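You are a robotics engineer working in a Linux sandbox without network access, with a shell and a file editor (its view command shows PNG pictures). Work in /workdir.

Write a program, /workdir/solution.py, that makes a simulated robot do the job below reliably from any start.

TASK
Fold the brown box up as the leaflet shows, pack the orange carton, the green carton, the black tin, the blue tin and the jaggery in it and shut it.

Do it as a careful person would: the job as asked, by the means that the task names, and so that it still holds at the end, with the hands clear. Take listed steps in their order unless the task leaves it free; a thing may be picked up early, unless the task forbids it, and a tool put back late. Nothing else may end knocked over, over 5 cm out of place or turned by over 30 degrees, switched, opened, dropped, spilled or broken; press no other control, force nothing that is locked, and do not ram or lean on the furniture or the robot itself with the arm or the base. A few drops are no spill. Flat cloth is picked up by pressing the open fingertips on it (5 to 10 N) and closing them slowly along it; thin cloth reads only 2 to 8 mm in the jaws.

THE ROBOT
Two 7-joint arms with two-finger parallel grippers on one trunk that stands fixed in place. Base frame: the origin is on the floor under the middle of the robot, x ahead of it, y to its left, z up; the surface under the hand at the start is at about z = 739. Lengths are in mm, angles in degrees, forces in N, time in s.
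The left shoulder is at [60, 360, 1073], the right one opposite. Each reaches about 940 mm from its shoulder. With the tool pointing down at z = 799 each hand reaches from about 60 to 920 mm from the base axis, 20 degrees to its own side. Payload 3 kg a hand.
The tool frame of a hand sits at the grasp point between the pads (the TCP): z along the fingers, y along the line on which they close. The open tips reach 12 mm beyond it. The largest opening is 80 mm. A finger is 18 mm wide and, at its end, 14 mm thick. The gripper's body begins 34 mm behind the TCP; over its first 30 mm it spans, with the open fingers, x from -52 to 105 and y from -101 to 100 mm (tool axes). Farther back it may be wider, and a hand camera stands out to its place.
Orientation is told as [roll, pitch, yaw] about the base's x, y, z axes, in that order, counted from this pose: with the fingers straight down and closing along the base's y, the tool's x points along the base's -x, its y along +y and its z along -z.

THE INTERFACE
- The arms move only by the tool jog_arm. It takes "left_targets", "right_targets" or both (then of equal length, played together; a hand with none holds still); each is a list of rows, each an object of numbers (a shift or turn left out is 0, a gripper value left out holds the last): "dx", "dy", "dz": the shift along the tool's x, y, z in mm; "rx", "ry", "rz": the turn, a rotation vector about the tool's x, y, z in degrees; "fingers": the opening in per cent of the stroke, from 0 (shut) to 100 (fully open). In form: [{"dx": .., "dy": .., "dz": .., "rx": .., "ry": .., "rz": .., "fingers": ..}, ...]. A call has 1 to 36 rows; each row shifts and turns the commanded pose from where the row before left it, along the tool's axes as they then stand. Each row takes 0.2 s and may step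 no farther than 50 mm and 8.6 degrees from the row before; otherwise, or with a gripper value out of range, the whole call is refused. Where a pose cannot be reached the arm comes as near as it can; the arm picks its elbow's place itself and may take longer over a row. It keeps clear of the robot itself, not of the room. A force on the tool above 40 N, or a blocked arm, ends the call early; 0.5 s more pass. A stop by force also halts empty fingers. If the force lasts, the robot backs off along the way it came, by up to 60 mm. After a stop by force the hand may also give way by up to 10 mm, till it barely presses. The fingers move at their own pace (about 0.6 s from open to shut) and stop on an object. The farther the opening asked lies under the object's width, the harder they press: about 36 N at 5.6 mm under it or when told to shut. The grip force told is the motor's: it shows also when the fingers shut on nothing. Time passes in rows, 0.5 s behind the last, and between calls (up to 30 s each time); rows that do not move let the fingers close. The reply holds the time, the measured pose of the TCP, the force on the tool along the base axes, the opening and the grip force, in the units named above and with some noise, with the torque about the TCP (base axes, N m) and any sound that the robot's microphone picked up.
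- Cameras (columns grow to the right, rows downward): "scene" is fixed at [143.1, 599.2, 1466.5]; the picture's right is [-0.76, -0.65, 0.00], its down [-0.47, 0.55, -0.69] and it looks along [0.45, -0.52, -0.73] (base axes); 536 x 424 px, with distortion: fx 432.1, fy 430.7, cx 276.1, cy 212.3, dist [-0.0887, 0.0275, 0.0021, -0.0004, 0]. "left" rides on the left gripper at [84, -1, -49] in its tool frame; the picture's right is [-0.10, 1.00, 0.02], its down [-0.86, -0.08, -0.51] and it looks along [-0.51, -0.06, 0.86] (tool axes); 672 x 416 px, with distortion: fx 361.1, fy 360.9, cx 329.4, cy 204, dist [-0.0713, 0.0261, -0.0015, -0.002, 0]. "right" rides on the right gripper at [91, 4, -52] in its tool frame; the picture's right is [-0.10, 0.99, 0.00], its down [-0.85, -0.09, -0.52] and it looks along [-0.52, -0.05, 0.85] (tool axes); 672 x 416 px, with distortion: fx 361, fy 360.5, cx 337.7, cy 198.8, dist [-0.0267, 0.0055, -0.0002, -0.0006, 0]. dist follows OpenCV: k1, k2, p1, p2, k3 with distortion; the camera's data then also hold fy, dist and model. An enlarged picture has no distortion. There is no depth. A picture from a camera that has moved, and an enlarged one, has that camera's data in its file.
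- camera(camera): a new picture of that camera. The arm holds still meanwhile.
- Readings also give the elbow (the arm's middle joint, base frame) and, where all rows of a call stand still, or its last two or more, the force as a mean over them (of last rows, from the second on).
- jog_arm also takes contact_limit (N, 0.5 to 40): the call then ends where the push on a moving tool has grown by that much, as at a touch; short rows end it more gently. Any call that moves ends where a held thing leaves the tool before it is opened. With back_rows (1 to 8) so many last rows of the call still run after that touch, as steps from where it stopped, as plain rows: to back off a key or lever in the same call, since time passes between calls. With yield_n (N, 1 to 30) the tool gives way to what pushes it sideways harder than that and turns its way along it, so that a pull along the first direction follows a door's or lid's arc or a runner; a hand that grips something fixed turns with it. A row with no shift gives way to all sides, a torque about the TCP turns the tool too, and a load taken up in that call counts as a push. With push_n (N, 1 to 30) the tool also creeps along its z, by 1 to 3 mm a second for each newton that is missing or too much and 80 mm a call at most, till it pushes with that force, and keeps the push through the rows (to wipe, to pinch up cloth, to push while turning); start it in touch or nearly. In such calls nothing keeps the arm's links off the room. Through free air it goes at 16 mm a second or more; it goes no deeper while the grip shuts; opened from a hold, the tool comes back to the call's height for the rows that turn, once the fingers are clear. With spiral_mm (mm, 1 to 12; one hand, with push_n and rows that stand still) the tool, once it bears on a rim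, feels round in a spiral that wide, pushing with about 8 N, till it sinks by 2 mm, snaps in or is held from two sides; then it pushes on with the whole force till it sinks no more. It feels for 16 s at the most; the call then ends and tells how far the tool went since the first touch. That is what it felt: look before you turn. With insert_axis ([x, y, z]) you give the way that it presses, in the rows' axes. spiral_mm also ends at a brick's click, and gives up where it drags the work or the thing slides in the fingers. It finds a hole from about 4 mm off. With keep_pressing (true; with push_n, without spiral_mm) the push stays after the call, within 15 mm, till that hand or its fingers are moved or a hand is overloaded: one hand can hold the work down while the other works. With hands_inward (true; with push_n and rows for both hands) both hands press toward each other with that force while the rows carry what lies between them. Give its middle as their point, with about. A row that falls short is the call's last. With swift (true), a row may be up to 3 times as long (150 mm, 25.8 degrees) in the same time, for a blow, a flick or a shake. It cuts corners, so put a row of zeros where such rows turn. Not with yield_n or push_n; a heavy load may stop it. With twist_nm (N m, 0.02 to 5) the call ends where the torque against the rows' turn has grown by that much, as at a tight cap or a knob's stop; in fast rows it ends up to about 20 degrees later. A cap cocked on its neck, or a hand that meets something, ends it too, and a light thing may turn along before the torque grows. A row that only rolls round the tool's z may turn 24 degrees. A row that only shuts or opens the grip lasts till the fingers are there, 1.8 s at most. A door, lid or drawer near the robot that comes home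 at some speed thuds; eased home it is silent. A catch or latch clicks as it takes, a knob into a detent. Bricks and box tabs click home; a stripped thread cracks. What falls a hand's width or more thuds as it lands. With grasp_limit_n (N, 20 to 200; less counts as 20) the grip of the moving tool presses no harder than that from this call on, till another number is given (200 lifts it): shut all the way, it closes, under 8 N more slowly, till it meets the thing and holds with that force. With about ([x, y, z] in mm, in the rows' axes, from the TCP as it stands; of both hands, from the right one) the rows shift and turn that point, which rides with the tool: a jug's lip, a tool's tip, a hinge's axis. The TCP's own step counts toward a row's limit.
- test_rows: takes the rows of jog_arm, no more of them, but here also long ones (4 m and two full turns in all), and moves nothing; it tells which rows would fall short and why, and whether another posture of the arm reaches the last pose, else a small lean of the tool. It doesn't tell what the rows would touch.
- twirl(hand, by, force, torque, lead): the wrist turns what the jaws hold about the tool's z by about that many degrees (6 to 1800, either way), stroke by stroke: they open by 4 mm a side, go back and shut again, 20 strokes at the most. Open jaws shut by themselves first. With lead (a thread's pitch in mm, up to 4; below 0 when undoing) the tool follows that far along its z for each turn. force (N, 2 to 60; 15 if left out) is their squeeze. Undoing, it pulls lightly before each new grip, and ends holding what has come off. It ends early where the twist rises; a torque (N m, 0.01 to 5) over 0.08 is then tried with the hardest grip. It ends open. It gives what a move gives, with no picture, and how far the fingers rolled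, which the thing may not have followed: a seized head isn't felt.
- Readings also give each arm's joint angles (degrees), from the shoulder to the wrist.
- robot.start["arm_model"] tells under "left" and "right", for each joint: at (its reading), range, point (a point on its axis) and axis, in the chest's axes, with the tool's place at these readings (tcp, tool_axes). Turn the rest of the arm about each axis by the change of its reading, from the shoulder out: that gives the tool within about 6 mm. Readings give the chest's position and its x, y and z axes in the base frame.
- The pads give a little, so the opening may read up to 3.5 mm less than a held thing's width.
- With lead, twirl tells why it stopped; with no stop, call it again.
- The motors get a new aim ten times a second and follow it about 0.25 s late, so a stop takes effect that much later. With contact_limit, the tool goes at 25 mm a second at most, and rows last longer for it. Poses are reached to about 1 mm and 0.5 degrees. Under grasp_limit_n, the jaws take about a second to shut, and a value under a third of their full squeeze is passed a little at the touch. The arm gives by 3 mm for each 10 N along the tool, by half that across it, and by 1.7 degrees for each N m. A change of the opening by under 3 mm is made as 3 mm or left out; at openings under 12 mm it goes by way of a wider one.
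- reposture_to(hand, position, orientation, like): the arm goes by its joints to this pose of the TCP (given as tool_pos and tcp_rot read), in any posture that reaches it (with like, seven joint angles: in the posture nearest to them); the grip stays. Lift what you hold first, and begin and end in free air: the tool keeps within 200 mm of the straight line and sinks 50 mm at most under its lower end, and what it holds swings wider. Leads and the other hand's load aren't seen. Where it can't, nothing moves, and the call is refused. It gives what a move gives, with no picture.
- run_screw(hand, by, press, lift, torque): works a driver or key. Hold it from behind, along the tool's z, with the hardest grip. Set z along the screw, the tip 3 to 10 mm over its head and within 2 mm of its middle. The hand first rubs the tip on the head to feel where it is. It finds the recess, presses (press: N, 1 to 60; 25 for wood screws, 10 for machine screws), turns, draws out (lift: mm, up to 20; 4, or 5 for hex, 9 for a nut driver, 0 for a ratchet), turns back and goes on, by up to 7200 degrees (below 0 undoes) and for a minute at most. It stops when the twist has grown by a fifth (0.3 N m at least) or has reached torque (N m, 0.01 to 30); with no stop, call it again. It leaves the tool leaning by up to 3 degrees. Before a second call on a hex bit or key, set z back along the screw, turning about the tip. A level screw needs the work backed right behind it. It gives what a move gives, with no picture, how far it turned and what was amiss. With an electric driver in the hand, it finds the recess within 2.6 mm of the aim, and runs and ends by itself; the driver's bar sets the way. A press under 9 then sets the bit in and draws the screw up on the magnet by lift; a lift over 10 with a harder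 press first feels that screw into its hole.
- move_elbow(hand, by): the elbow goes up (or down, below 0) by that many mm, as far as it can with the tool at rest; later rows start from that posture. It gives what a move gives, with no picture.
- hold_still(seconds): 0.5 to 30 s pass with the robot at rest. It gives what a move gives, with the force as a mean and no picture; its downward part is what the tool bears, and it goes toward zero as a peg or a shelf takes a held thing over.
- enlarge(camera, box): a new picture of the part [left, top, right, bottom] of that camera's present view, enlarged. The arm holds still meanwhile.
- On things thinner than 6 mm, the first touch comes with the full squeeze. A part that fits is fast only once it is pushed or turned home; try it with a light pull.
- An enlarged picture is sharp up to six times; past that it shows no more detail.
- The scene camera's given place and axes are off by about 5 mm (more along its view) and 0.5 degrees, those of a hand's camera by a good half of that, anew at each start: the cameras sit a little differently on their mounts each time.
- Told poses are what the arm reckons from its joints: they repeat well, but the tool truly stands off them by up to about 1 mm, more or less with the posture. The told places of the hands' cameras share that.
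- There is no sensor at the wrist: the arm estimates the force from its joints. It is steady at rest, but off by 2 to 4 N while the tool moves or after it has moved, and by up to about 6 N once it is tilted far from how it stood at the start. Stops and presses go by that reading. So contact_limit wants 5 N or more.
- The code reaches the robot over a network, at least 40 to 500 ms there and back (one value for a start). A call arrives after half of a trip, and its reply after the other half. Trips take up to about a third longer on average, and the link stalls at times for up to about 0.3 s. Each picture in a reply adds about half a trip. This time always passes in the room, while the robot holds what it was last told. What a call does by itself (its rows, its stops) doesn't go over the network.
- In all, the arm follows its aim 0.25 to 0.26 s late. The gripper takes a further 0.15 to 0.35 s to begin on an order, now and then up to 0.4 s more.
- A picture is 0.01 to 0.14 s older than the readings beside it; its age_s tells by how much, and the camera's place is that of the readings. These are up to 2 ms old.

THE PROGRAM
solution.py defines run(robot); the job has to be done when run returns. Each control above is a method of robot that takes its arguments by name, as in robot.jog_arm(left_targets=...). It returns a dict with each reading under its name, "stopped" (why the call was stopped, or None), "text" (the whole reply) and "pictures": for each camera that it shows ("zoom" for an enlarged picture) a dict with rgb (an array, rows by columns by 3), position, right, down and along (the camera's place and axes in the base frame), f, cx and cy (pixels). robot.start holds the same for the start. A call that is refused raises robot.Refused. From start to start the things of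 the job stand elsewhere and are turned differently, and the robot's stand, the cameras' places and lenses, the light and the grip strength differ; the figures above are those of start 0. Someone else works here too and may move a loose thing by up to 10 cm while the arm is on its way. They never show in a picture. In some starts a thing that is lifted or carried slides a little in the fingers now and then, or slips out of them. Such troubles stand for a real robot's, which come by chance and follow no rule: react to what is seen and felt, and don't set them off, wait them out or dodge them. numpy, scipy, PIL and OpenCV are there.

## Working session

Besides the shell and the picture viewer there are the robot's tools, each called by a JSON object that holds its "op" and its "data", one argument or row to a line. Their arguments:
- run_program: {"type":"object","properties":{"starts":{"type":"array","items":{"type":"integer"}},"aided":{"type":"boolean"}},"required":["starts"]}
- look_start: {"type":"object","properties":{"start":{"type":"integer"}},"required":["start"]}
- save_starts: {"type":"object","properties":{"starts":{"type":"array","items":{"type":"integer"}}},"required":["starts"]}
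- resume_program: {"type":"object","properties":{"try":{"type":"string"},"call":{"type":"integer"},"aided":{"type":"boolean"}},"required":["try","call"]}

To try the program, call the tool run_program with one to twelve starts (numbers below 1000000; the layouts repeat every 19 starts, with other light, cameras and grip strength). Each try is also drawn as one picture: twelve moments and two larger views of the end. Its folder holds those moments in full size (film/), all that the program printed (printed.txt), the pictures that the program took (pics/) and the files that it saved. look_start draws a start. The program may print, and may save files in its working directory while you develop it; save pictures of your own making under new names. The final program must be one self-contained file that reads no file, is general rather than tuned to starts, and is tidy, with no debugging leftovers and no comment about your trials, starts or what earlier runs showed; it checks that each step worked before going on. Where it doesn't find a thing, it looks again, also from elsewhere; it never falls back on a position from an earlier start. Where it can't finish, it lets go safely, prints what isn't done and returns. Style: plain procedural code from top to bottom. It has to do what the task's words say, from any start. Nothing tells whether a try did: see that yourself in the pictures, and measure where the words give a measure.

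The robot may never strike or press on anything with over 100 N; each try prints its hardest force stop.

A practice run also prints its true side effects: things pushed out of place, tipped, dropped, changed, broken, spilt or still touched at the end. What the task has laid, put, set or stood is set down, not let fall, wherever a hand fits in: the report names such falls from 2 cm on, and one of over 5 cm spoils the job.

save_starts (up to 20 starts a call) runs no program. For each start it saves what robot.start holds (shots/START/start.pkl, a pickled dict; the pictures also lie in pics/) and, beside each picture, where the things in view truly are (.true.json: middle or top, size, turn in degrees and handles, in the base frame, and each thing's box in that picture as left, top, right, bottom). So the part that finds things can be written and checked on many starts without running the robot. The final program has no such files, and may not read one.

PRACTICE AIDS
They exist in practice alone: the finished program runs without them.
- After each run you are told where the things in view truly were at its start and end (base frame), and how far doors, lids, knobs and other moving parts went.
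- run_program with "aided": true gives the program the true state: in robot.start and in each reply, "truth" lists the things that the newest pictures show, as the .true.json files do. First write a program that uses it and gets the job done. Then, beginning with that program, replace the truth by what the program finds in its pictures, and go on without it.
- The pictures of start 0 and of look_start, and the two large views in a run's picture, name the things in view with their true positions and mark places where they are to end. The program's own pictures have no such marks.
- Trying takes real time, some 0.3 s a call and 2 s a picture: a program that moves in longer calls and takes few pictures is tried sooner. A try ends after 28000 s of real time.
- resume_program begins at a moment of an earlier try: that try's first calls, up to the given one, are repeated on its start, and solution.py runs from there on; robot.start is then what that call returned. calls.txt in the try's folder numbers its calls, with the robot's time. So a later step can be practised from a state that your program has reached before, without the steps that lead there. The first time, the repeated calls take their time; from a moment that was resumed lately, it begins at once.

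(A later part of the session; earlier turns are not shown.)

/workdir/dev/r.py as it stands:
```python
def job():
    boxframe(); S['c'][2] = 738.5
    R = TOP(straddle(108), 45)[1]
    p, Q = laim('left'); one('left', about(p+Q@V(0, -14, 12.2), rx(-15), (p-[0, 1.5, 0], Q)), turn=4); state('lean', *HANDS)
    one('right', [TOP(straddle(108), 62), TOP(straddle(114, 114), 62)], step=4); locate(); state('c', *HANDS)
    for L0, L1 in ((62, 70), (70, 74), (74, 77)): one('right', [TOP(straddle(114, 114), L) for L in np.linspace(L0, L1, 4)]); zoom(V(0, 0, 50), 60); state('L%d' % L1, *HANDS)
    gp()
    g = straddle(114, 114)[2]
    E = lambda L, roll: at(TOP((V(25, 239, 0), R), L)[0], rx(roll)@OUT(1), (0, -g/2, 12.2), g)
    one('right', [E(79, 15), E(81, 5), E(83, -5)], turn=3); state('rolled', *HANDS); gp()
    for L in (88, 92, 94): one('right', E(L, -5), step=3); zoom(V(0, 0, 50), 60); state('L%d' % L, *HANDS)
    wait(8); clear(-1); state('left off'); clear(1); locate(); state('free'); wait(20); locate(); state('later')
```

```bash
cd /workdir && cat src/g_pack.py src/dbg.py src/r.py; echo ------; cat dev/r_full.py; echo -----; cat dev/vt.py
```

```text
# ---------------------------------------------------------------- packing

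def upright(x, y, z, heading=90, opening=None):
    """A hand that points down, with the middle of its fingertips at a place."""
    return at((x, y, z), rz(heading) @ DOWN, (0, 0, TIP), opening)


def distance_to(thing, points):
    """How far points in the base frame lie outside a thing, seen from above."""
    local = np.abs((points - thing['top']) @ rz(thing['yaw']))[..., :2]
    if thing['round']:
        return np.linalg.norm(local, axis=-1) - thing['width'] / 2
    over = local - (thing['length'] / 2, thing['width'] / 2)
    return np.linalg.norm(np.maximum(over, 0), axis=-1) + np.minimum(over.max(axis=-1), 0)


def best_grasp(thing, others):
    """The grasp that leaves the most room round the fingers: its merit, its heading and its shift along the thing."""
    half = thing['width'] / 2 + 6
    fingers = np.array([(x, k * y, 0) for x in (-9, 0, 9) for k in (-1, 1) for y in (half, half + 9, half + 17)])
    if thing['round']:
        choices = [(heading, 0) for heading in range(-80, 100, 10)]
    else:
        choices = [((thing['yaw'] + 80) % 180 - 80, shift) for shift in range(-18, 19, 3)]
    grasps = []
    for heading, shift in choices:
        points = thing['top'] + (fingers + (shift, 0, 0)) @ rz(heading).T
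        room = min([8] + [distance_to(other, points).min() for other in others])
        grasps.append((room - 0.15 * abs(shift) - 0.005 * abs(heading - 10), heading, shift))
    return max(grasps)


def pick_up(thing, heading, shift):
    x, y, top = to_box((thing['top'] + rz(heading) @ vec(shift, 0, 0), DOWN, None))[0]
    grasp = upright(x, y, top - 13.5, heading - state['yaw'], thing['width'] + 12)
    reach(RIGHT, shifted(grasp, z=22))
    if not move(RIGHT, grasp, step=5, contact_limit=8):
        return False
    set_fingers(RIGHT, 0, grasp_limit_n=20)
    move(RIGHT, upright(x, y, 46, heading - state['yaw']), step=12)
    return abs(reading(RIGHT, 'opening') - thing['width']) < 8


def set_down(thing, x, y, heading):
    """Carries a thing low to the box, over its right wall and down to its floor."""
    move(RIGHT, upright(215, y, 46, heading))
    move(RIGHT, [upright(170, y, 70, heading), upright(x, y, 70, heading)])
    move(RIGHT, upright(x, y, 35, heading), step=15)
    move(RIGHT, upright(x, y, 9.5, heading), step=5, contact_limit=8)
    show('down', RIGHT)
    set_fingers(RIGHT, thing['width'] + 8)
    move(RIGHT, upright(x, y, 35, heading), step=12)


def nudge(thing, s, x, y):
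    """Pushes a thing on the box's floor toward side s with the back of the shut fingers."""
    behind = thing['width'] / 2 + 14.5
    set_fingers(RIGHT, 0)
    move(RIGHT, upright(x - s * (behind + 6), y, 32))
    move(RIGHT, upright(x - s * (behind + 6), y, 10), step=5, contact_limit=8)
    move(RIGHT, upright(s * (77 - thing['width'] / 2 - behind), y, 10), step=4)
    move(RIGHT, [shifted(aim(RIGHT), x=-4 * s), shifted(aim(RIGHT), x=-4 * s, z=70)], step=15)


def pack():
    for name, (s, y) in zip(THINGS, ((LEFT, 26), (RIGHT, 26), (LEFT, -37), (RIGHT, -37), (0, 0))):
        things = true_things()
        thing = things.pop(name)
        _, heading, shift = best_grasp(thing, things.values())
        require(pick_up(thing, heading, shift), 'not picked'); wait(1); print(name, state['reply']['right_ft_force'], state['reply']['right_opening'], thing['width'])
        set_down(thing, 32 * s, y + shift, 90 if s else 0)
        if s:
            nudge(thing, s, 32 * s, y)
        move(RIGHT, upright(0, -20, 200)); wait(1); print(state['reply']['right_ft_force']); DBG['tag'] = 'packed'; call('camera', camera='right'); DBG['tag'] = None; show(name); true_frame(False)
        print([(to_box((t['top'], DOWN, 0))[0].round(), round(t['yaw'] - state['yaw'])) for t in true_things().values() if abs(to_box((t['top'], DOWN, 0))[0][0]) < 100])



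# ---- development only
import pickle
np.set_printoptions(precision=1, suppress=True, linewidth=200)
TRUTH = {}; DBG = {'n': 0, 'log': 'log.pkl', 'shown': {}}
_call = call
def note(r):
    for t in (r.get('truth') or []): TRUTH[t['name']] = t
    keep = ('taken', 'truth') if 'taken' in r else [k for k in r if k.endswith(('tool_pos', 'tcp_rot', 'ft_force', 'opening', 'stopped'))]
    with open(DBG['log'], 'ab') as f: pickle.dump({k: r.get(k) for k in keep} | {'frame': (state.get('origin'), state.get('yaw')), 'tag': DBG.get('tag')}, f)
def call(control, **a):
    r = _call(control, **a); DBG['n'] += 1; note(r)
    if r['stopped'] and 'contact_limit' not in a: print('  %d STOP' % DBG['n'], r['stopped'][8:75])
    for l in r['text'].split('\n'):
        if 'out of reach' in l: print('  %d !!' % DBG['n'], l[:22], '..', l[l.rfind('row '):][:110])
        if l.startswith('heard'): print('  %d' % DBG['n'], l[:40])
    return r
SHORT = {'right side':'RS','left side':'LS','front wall':'FW','back wall':'BW','wall top':'WT','inner wall':'IW','lid':'LID','lid flap':'FL','right front ear':'RFE','left front ear':'LFE','right back ear':'RBE','left back ear':'LBE','right lid wing':'RW','left lid wing':'LW'}
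def fmt(v, d=0): return ','.join('%.*f' % (d, x) for x in v)
def show(tag, *hands):
    t = '%d %s:' % (DBG['n'], tag)
    for s in hands: t += ' %s(%s)F(%s)g%.1f' % (HAND[s][0], fmt(measured(s)[0], 1), fmt(reading(s, 'ft_force')@rz(state['yaw'])), reading(s, 'opening'))
    for n, b in TRUTH.items():
        if n == 'brown box': v = ' box(%s)y%.0ft%.0f' % (fmt((b['centre']-state['origin'])@rz(state['yaw'])), b['yaw']-state['yaw'], b['tilt'])
        elif 'now' in b: v = ' %s=%d' % (SHORT.get(n[10:], n[10:]), round(b['now']))
        else: continue
        if DBG['shown'].get(n, v if v.endswith('=0') else None) != v: t += v
        DBG['shown'][n] = v
    print(t)
def true_frame(z=True):
    b = TRUTH['brown box']
    state['origin'] = vec(*b['centre'][:2], b['centre'][2]-1.5 if z else state['origin'][2]); state['yaw'] = b['yaw']
def begin(robot):
    state.update(robot=robot, reply=robot.start, clicks=0, origin=vec(520, 100, 739), yaw=-90.0)
    state['aim'] = {s: to_base(measured(s)) for s in HAND}; note(robot.start)
def mark(t): pass
def _project(pic, P):
    d = np.asarray(P, float) - pic['position']
    return vec(pic['cx'], pic['cy'])+pic['f']*vec(d@pic['right'], d@pic['down'])/(d@pic['along'])
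def peek(tag, P=(0, 60, 70), half=85):
    if 'scene' not in DBG: DBG['scene'] = state['robot'].start['pictures'].get('scene') or call('camera', camera='scene')['pictures']['scene']
    u, v = _project(DBG['scene'], to_base((vec(*P), DOWN, 0))[0])
    call('enlarge', camera='scene', box=[int(max(0,u-half*1.26)), int(max(0,v-half)), int(min(535,u+half*1.26)), int(min(423,v+half))]); show(tag, *HAND); mark(tag)
def true_folds(): state['folds'] = {n[10:]: t['now'] for n, t in TRUTH.items() if 'now' in t}
THINGS = ('orange carton', 'green carton', 'black tin', 'blue tin', 'jaggery')
def true_things():
    return {n: dict(top=vec(*t['centre'][:2], t['foot_top_z'][1]), yaw=t['yaw'], round='carton' not in n, length=t['size'][0], width=t['size'][1]) for n, t in TRUTH.items() if n in THINGS}
def post(x, y, z, heading):
    return to_box((vec(x, y, state['origin'][2] + z), rz(heading) @ DOWN, 0))
def snap(tag, *cams):
    DBG['tag'] = tag
    for c in cams: call('camera', camera=c)
    DBG['tag'] = None; mark(tag)
def job():
    move_hands({s: post(430, 175 - 155 * s, 310, 0) for s in HAND}); snap('ahead', 'left', 'right')
    move_hands({s: post(520, 110 - 240 * s, 450, 90 * s) for s in HAND}); snap('high', 'left', 'right')
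    true_frame(); c = to_base((vec(0, 60, 0), DOWN, 0))[0]; x, y = np.clip(c[:2], (470, 100), (600, 240))
    move_hands({s: post(x, y - 165 * s, 250, 90 * s) for s in HAND}); snap('low', 'left', 'right')
    move(RIGHT, post(450, -250, 300, 0))
    x, y = to_base((vec(0, 50, 0), DOWN, 0))[0][:2]
    reach(LEFT, post(x, y, 28, -90)); move(LEFT, post(x, y, 2, -90), step=3, contact_limit=7); print('touch %.1f' % (measured(LEFT)[0][2] - TIP - 3), reading(LEFT, 'ft_force'))
    move(LEFT, [post(x, y, 40, -90), post(x, y, 150, -90), post(520, 420, 280, -90)]); mark('touch')
    for x, y in ((430, -320), (430, -100), (600, -200)): move(RIGHT, post(x, y, 300, 0)); snap('wide', 'right')
    for n, t in true_things().items():
        h = 10 if t['round'] else (t['yaw'] + 80) % 180 - 80
        p = t['top'] + rz(h) @ vec(25, 0, 0)
        d = p[:2] - (60, -360); p[:2] -= d * max(0, 1 - 760 / np.linalg.norm(d))
        move(RIGHT, with_opening(post(p[0], p[1], 170, h), 0)); snap('close', 'right')
        move(RIGHT, with_opening(post(*t['top'][:2], 66, h), t['width'] + 12), step=20); snap('near', 'right'); move(RIGHT, shifted(aim(RIGHT), z=60))
def run(robot):
    begin(robot)
    try: job()
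    except RuntimeError as e: print('FAILED', str(e)[:80])
------
def survey(tag, first=RIGHT):
    withdraw(first); withdraw(-first); DBG['tag'] = tag
    for s in HAND: call('camera', camera=HAND[s])
    DBG['tag'] = None; show(tag); true_frame(False); true_folds(); mark(tag)
def job():
    survey('flat')
    crease_right_side(); survey('cr')
    crease_left_side(); survey('cl', LEFT)
    for s in (RIGHT, LEFT): fold_side(s, 0); survey('side', s)
    for s in (LEFT, RIGHT): hold_down(LEFT, 108, 200); fold_ear(RIGHT, s, -1, 0); survey('fe')
    crease_front(); survey('cf')
    hold_down(LEFT, 45, 90, 18); raise_front(); roll_front(); survey('front')
    hold_down(LEFT, 108, 200); fold_ear(RIGHT, RIGHT, 1, 2); survey('rbe')
    take_side(-45, 16, 5); fold_ear(LEFT, LEFT, 1, 2); set_fingers(RIGHT, 40); survey('lbe', LEFT)
    fold_lid(); survey('lid')
    shut_lid(); survey('end', LEFT)
def slide(goal, yaw):
    grip = at((0, -72.35, -0.5), rx(-30) @ rz(90) @ DOWN, (-9, 0, TIP), 72)
    reach(LEFT, shifted(grip, z=12)); move(LEFT, grip, step=3); show('slots', LEFT)
    state['origin'], state['yaw'] = vec(*goal, state['origin'][2]), yaw
    move(LEFT, grip, step=10, swing=3); show('slid', LEFT)
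def run(robot):
    begin(robot)
    try:
        move_hands({s: [(vec(s*230, 0, 380), rz(90+45*s)@DOWN, 80), (vec(s*230, 0, 450), outward(s, -5), 80)] for s in HAND})
        for s in HAND: repose(s, aim(s), UPRIGHT_POSTURE[s])
        for c in ('left', 'right', 'scene'): call('camera', camera=c)
        true_frame(); slide((470, 165), -76)
        job()
    except RuntimeError as e: print('FAILED', str(e)[:80]); peek('stop')
-----
import sys; sys.path.insert(0,'/workdir/dev')
from logs import *
import vis0, cv2, time
FOLDS=[p[0] for p in m.box_model()[0][1:]]
def shots(n,start='*',T=None):
    """groups of pictures taken in a row: (tag, views, truth so far)"""
    L=load(n,start); d=glob.glob('/workdir/runs/%03d_start%s'%(n,start))[0]
    K=[k for k,r in enumerate(L) if k and 'taken' in r]
    fs=dict(zip(K,sorted(glob.glob(d+'/pics/*.png'),key=lambda f:int(f.split('/')[-1].split('_')[0]))[3 if glob.glob(d+'/pics/000_*') else 1:])); T=dict(T or {}); out=[]
    for k,r in enumerate(L):
        T.update({t['name']:t for t in r.get('truth') or []})
        if k in fs and 'zoom' not in fs[k]:
            if k-1 not in fs or not out: out.append([r['tag'],[],None])
            out[-1][1].append(m.as_view(fs[k][:-4].split('_')[-1],vis0.load(fs[k]))); out[-1][2]=dict(T)
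    return out
def hands(V): return [v for v in V if v['camera']!='scene']
def diff(a,b,tol=2): return ' '.join('%s %.1f'%(k,a[k]-b[k]) for k in ('x','y','z','yaw'))+' |'+''.join(' %s %d/%d'%(m.SHORT[k],round(a[k]),round(b[k])) for k in FOLDS if abs(a[k]-b[k])>tol)
def true_box(T):
    b=T['brown box']; box=dict(x=b['centre'][0],y=b['centre'][1],z=b['centre'][2]-1.5,yaw=b['yaw'])
    box.update({n:T.get('brown box '+n,{}).get('now',0) for n in FOLDS}); return box
def draw(box,views,k=1):
    out=[]
    for v,(P,t) in zip(views,m.box_edges(box,views)):
        im=cv2.resize(v['rgb'][:,:,::-1].astype(np.uint8),None,fx=k,fy=k,interpolation=cv2.INTER_CUBIC); s=m.showing(box,v,P)
        for (u,w),c in zip(m.project(v,P[s]),m.edge_marks(box,[v])): cv2.circle(im,(int((u+.5)*k*16-8),int((w+.5)*k*16-8)),18,(0,255*float(c),255*float(1-c)),-1,cv2.LINE_AA,4)
        out.append(im)
    return np.hstack(out)
```

```bash
cd /workdir && cat dev/logs.py dev/vis0.py dev/fake.py dev/dry.py dev/kin.py; cat mont.py; cat /tmp/d.py; ls runs | tail -20; ls runs/066_start38/pics | head -60
```

```text
import pickle,glob,numpy as np,sys
sys.path.insert(0,'/workdir')
import solution as m
def load(n,start='*'):
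    f=glob.glob('/workdir/runs/%03d_start%s/log.pkl'%(n,start))[0]; out=[]
    with open(f,'rb') as h:
        while True:
            try: out.append(pickle.load(h))
            except EOFError: return out
def tell(L,ks):
    for k in ks:
        r=L[k]
        if 'left_tool_pos' not in r: continue
        m.state.update(reply=r,origin=r['frame'][0],yaw=r['frame'][1]); m.DBG['n']=k; m.show('',*m.HAND)
if __name__=='__main__': tell(load(int(sys.argv[1]),sys.argv[2]),eval(sys.argv[3]))
import numpy as np, cv2, json
def load(f):
    d = json.load(open(f[:-4]+'.json')); d['rgb'] = cv2.imread(f)[:,:,::-1].copy(); return d
def project(pic, P):
    d = np.asarray(P, float) - pic['position']
    z = d @ np.array(pic['along']); x = d @ np.array(pic['right'])/z; y = d @ np.array(pic['down'])/z
    k1,k2,p1,p2,k3 = pic.get('dist', [0]*5)
    r2 = x*x+y*y; k = 1+k1*r2+k2*r2*r2+k3*r2**3
    u = x*k+2*p1*x*y+p2*(r2+2*x*x); v = y*k+p1*(r2+2*y*y)+2*p2*x*y
    return np.stack([pic['f']*u+pic['cx'], pic.get('fy', pic['f'])*v+pic['cy']], -1)
"""kinematic stand-in for the robot: reach, joint limits and arm gap only"""
import numpy as np, sys
sys.path.insert(0,'/workdir/dev')
from kin import *
DOWN=np.diag([-1.,1,-1])
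class Fake:
    class Refused(Exception): pass
    def __init__(s,c,yaw,jl=(17.1,3,5.3,123.4,-.3,53.6,22.6),jr=(-2.5,-9,.4,134.1,.1,55,-2.2)):
        s.q={'left':to_q(jl),'right':to_q(jr)}; s.g={'left':80,'right':80}
        s.aim={h:s.fk(h) for h in s.q}; s.c=c; s.yaw=yaw; s.reset(); s.start=s.reply()
    def reset(s): s.w={'gap':(999,0,0),'left':0,'right':0,'lim':(99,'',0)}
    def fk(s,h):
        E=frames(s.q[h])[7]; return MIR[h]@E[:3,3],MIR[h]@E[:3,:3]@MIR[h]
    def reply(s):
        r={'text':'','stopped':None,'clock':0,'pictures':{'scene':dict(position=np.array([143,599,1466.]),right=[-.76,-.65,0],down=[-.47,.55,-.69],along=[.45,-.52,-.73],f=432,cx=276,cy=212)},
           'truth':[dict(name='brown box',centre=np.array(s.c,float),yaw=s.yaw,tilt=0)]}
        for h in s.q:
            p,R=s.aim[h]
            r.update({h+'_tool_pos':p,h+'_tcp_rot':Rot.from_matrix(R@DOWN).as_euler('xyz',degrees=True),h+'_ft_force':np.zeros(3),h+'_torque':np.zeros(3),h+'_opening':s.g[h],h+'_joint angles':to_j(s.q[h])})
        return r
    def check(s):
        g=gap(s.q['left'],s.q['right'])
        if g<s.w['gap']: s.w['gap']=g; s.w['where']=' '.join(str(((s.aim[h][0]-s.c)@Rot.from_euler('z',s.yaw,degrees=True).as_matrix()).round().astype(int)) for h in s.q)
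        for h in s.q:
            m=np.degrees(np.minimum(s.q[h]-LO,HI-s.q[h])); m[3]=min(m[3],-np.degrees(s.q[h][3])-30)
            s.w['lim']=min(s.w['lim'],(round(m.min()),h[0],int(m.argmin())+1))
    def jog_arm(s,left_targets=None,right_targets=None,**k):
        W={h:w for h,w in(('left',left_targets),('right',right_targets)) if w}
        for i in range(len(next(iter(W.values())))):
            for h in W:
                w=W[h][i]; p,R=s.aim[h]
                s.aim[h]=p+R@[w['dx'],w['dy'],w['dz']],R@Rot.from_rotvec(np.radians([w['rx'],w['ry'],w['rz']])).as_matrix()
                s.q[h],e=ik(h,s.q[h],*s.aim[h],it=15); s.w[h]=max(s.w[h],round(e))
                if 'fingers' in w: s.g[h]=w['fingers']*.8
            s.check()
        return s.reply()
    def reposture_to(s,hand,position,orientation,like):
        s.aim[hand]=np.array(position),Rot.from_euler('xyz',orientation,degrees=True).as_matrix()@DOWN
        s.q[hand],e=near(hand,*s.aim[hand],like); s.w[hand]=max(s.w[hand],round(e)); s.check(); return s.reply()
    def hold_still(s,**k): return s.reply()
    camera=enlarge=hold_still
    def tell(s):
        w=s.w; s.reset()
        return 'gap %3d(%d,%d) lim %2d%s%d'%(w['gap']+w['lim'])+(w.get('where','') if w['gap'][0]<12 else '')+''.join(' SHORT %s %d'%(h[0],w[h]) for h in s.q if w[h]>1)
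import sys; sys.path.insert(0,'/workdir'); sys.path.insert(0,'/workdir/dev')
import io, contextlib
from fake import *
import solution as m
from multiprocessing import Pool
def go(a):
    m.DBG['log']='/dev/null'; f=Fake((a[0],a[1],740),a[2]); out=[]
    def mark(t):
        w=f.w; s=f.tell()
        if w['gap'][0]<30 or w['lim'][0]<8 or 'SHORT' in s: out.append(t+' '+s)
    m.mark=mark; m.require=lambda *a: None
    m.true_folds=lambda: m.state.update(folds={'back wall':44,'lid':2})
    with contextlib.redirect_stdout(io.StringIO()):
        m.begin(f); m.true_frame(); m.move_hands({s:(m.vec(s*190,0,300),m.rz(90+45*s)@m.DOWN,60) for s in m.HAND}); m.take_posture(1); m.take_posture(-1); m.withdraw(1); m.withdraw(-1); f.reset(); eval(sys.argv[2] if len(sys.argv)>2 else 'job()', vars(m))
    return '%s %s'%(a,' | '.join(out))
if __name__=='__main__':
    with Pool(2) as p: print('\n'.join(p.map(go,eval(sys.argv[1]))))
import numpy as np
from scipy.spatial.transform import Rotation as Rot
DHA=[0,0,0,82.5,-82.5,0,88]; DHD=[0,0,316,0,384,0,0]; AL=np.radians([0,-90,90,90,-90,90,90])
LO=np.radians([-164,-99,-164,-174,-164,1,-164]); HI=np.radians([164,99,164,-6,164,213,164])
MIR={'left':np.diag([1,-1,1.]),'right':np.eye(3)}
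HOME=np.radians([0,0,0,-130,0,130,45])
def to_q(j): return np.radians([j[0],j[1],j[2],-j[3],j[4],180-j[5],j[6]+45])
def to_j(q):
    q=np.degrees(q); return np.array([q[0],q[1],q[2],-q[3],q[4],180-q[5],q[6]-45])
def frames(q):
    T=np.eye(4); T[:3,3]=[60,-360,1073.]; out=[]
    for i in range(7):
        ca,sa,c,s=np.cos(AL[i]),np.sin(AL[i]),np.cos(q[i]),np.sin(q[i])
        T=T@np.array([[c,-s,0,DHA[i]],[s*ca,c*ca,-sa,-sa*DHD[i]],[s*sa,c*sa,ca,ca*DHD[i]],[0,0,0,1]]); out.append(T)
    c=np.sqrt(.5)
    out.append(T@np.array([[-c,-c,0,0],[c,-c,0,0],[0,0,1,207],[0,0,0,1]]))
    return out
def ik(h,q,p,R,it=40):
    p=MIR[h]@p; R=MIR[h]@R@MIR[h]; q=q.copy()
    for k in range(it):
        F=frames(q); E=F[7]
        e=np.r_[(p-E[:3,3])/300,Rot.from_matrix(R@E[:3,:3].T).as_rotvec()]
        if np.abs(e).max()<2e-4: break
        J=np.array([np.r_[np.cross(T[:3,2],E[:3,3]-T[:3,3])/300,T[:3,2]] for T in F[:7]]).T
        dq=J.T@np.linalg.solve(J@J.T+1e-3*np.eye(6),e)
        dq*=min(1,0.2/np.abs(dq).max())
        q=np.clip(q+dq,LO,HI)
    return q,np.linalg.norm(e[:3])*300+np.degrees(np.linalg.norm(e[3:]))
SPH=[(0,[0,-60,0],62),(0,[0,0,-130],58),(1,[0,0,60],62),(1,[0,-130,0],58),(2,[0,0,-70],56),(2,[82,55,0],58),(3,[0,0,55],58),(3,[-82,70,0],58),
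(4,[0,0,-230],57),(4,[0,40,-180],48),(4,[0,75,-130],36),(4,[0,88,-80],36),(4,[0,92,-40],38),(4,[0,80,0],52),(4,[0,40,0],52),
(5,[0,0,5],50),(5,[44,0,10],48),(5,[88,50,0],46),(5,[88,15,0],45),(5,[88,-20,0],45),(5,[88,-45,0],45),
(6,[0,0,68],45),(6,[0,0,90],45),(6,[40,40,80],30),(6,[52,52,84],24)]
HSPH=[([0,y,z],r) for y in (-80,-55,-28,0,28,55,80) for z,r in ((-54,22),(-80,25))]+[([-41,y,z],17) for y in (-12,12) for z in (-48,-64)]+[([90,0,-57],24),([50,0,-72],10),([0,0,0],16),([0,0,-20],18)]
def spheres(h,q):
    F=frames(q); L=SPH+[(7,c,r) for c,r in HSPH]
    return np.array([F[i][:3,:3]@c+F[i][:3,3] for i,c,r in L])@MIR[h],np.array([r for i,c,r in L]),[l[0] for l in L]
def gap(ql,qr):
    a,ra,la=spheres('left',ql); b,rb,lb=spheres('right',qr)
    d=np.linalg.norm(a[:,None]-b,axis=2)-ra[:,None]-rb
    i,j=np.unravel_index(d.argmin(),d.shape)
    return round(d.min()),la[i]+1,lb[j]+1
def solve(h,p,R):
    q=HOME
    DOWN=np.diag([-1.,1,-1])
    q,e=ik(h,q,p,DOWN)
    v=Rot.from_matrix(R@DOWN.T).as_rotvec()
    for t in np.linspace(0.1,1,10): q,e=ik(h,q,p,Rot.from_rotvec(v*t).as_matrix()@DOWN)
    return q,e
def near(h,p,R,like):
    """posture nearest to like (joint readings)"""
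    q,e=solve(h,p,R); l=to_q(like)
    for k in range(25):
        F=frames(q); E=F[7]
        J=np.array([np.r_[np.cross(T[:3,2],E[:3,3]-T[:3,3])/300,T[:3,2]] for T in F[:7]]).T
        n=np.linalg.svd(J)[2][-1]; s=np.clip(0.7*n@(l-q),-.2,.2)
        if abs(s)<3e-3: break
        q,e=ik(h,q+s*n,p,R)
    return q,e
import sys
from PIL import Image, ImageDraw
# usage: mont.py out cols scale files...
out, cols, sc = sys.argv[1], int(sys.argv[2]), float(sys.argv[3])
fs = sys.argv[4:]
ims = [Image.open(f).convert('RGB') for f in fs]
ims = [i.resize((int(i.width*sc), int(i.height*sc)), Image.LANCZOS) for i in ims]
w = max(i.width for i in ims); h = max(i.height for i in ims)
rows = (len(ims)+cols-1)//cols
M = Image.new('RGB', (w*cols, h*rows))
d = ImageDraw.Draw(M)
for k,i in enumerate(ims):
    M.paste(i, ((k%cols)*w, (k//cols)*h))
    p = fs[k].split('/')
    d.text(((k%cols)*w+3, (k//cols)*h+3), (p[1]+' ' if len(p)>2 else '')+p[-1], fill=(255,255,0))
M.save(out)
import sys; sys.path.insert(0,'/workdir'); sys.path.insert(0,'/workdir/dev')
import io, contextlib, pickle, json, glob
from fake import *
import solution as m
for k in range(19):
    st=pickle.load(open('shots/%d/start.pkl'%k,'rb')); T={}
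    for f in glob.glob('shots/%d/pics/*.true.json'%k): T.update({t['name']:t for t in json.load(open(f))['things']})
    b=T['brown box']; m.DBG['log']='/dev/null'; f=Fake(b['centre'],b['yaw'],st['left_joint angles'],st['right_joint angles']); out=[]
    def mark(t):
        w=f.w; s=f.tell()
        if w['gap'][0]<30 or w['lim'][0]<5 or 'SHORT' in s: out.append(t+' '+s)
    m.mark=mark
    with contextlib.redirect_stdout(io.StringIO()): m.TRUTH.update(T); m.begin(f); m.job()
    print(k,np.round(st['left_tool_pos']),np.round(st['right_tool_pos']),' | '.join(out))
057_start18
057_start9
058_start13
059_start13
060_start16
061_start16
062_start16
063_start16
064_start16
065_start16
066_start38
066_start39
066_start40
066_start41
066_start42
066_start43
066_start44
066_start45
066_start46
066_start47
000_left.json
000_left.png
000_right.json
000_right.png
000_scene.json
000_scene.png
002_left.json
002_left.png
003_right.json
003_right.png
006_left.json
006_left.png
007_right.json
007_right.png
009_left.json
009_left.png
010_right.json
010_right.png
019_right.json
019_right.png
022_right.json
022_right.png
024_right.json
024_right.png
026_right.json
026_right.png
029_right.json
029_right.png
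032_right.json
032_right.png
035_right.json
035_right.png
038_right.json
038_right.png
041_right.json
041_right.png
044_right.json
044_right.png
046_right.json
046_right.png
050_right.json
050_right.png
052_right.json
052_right.png
```

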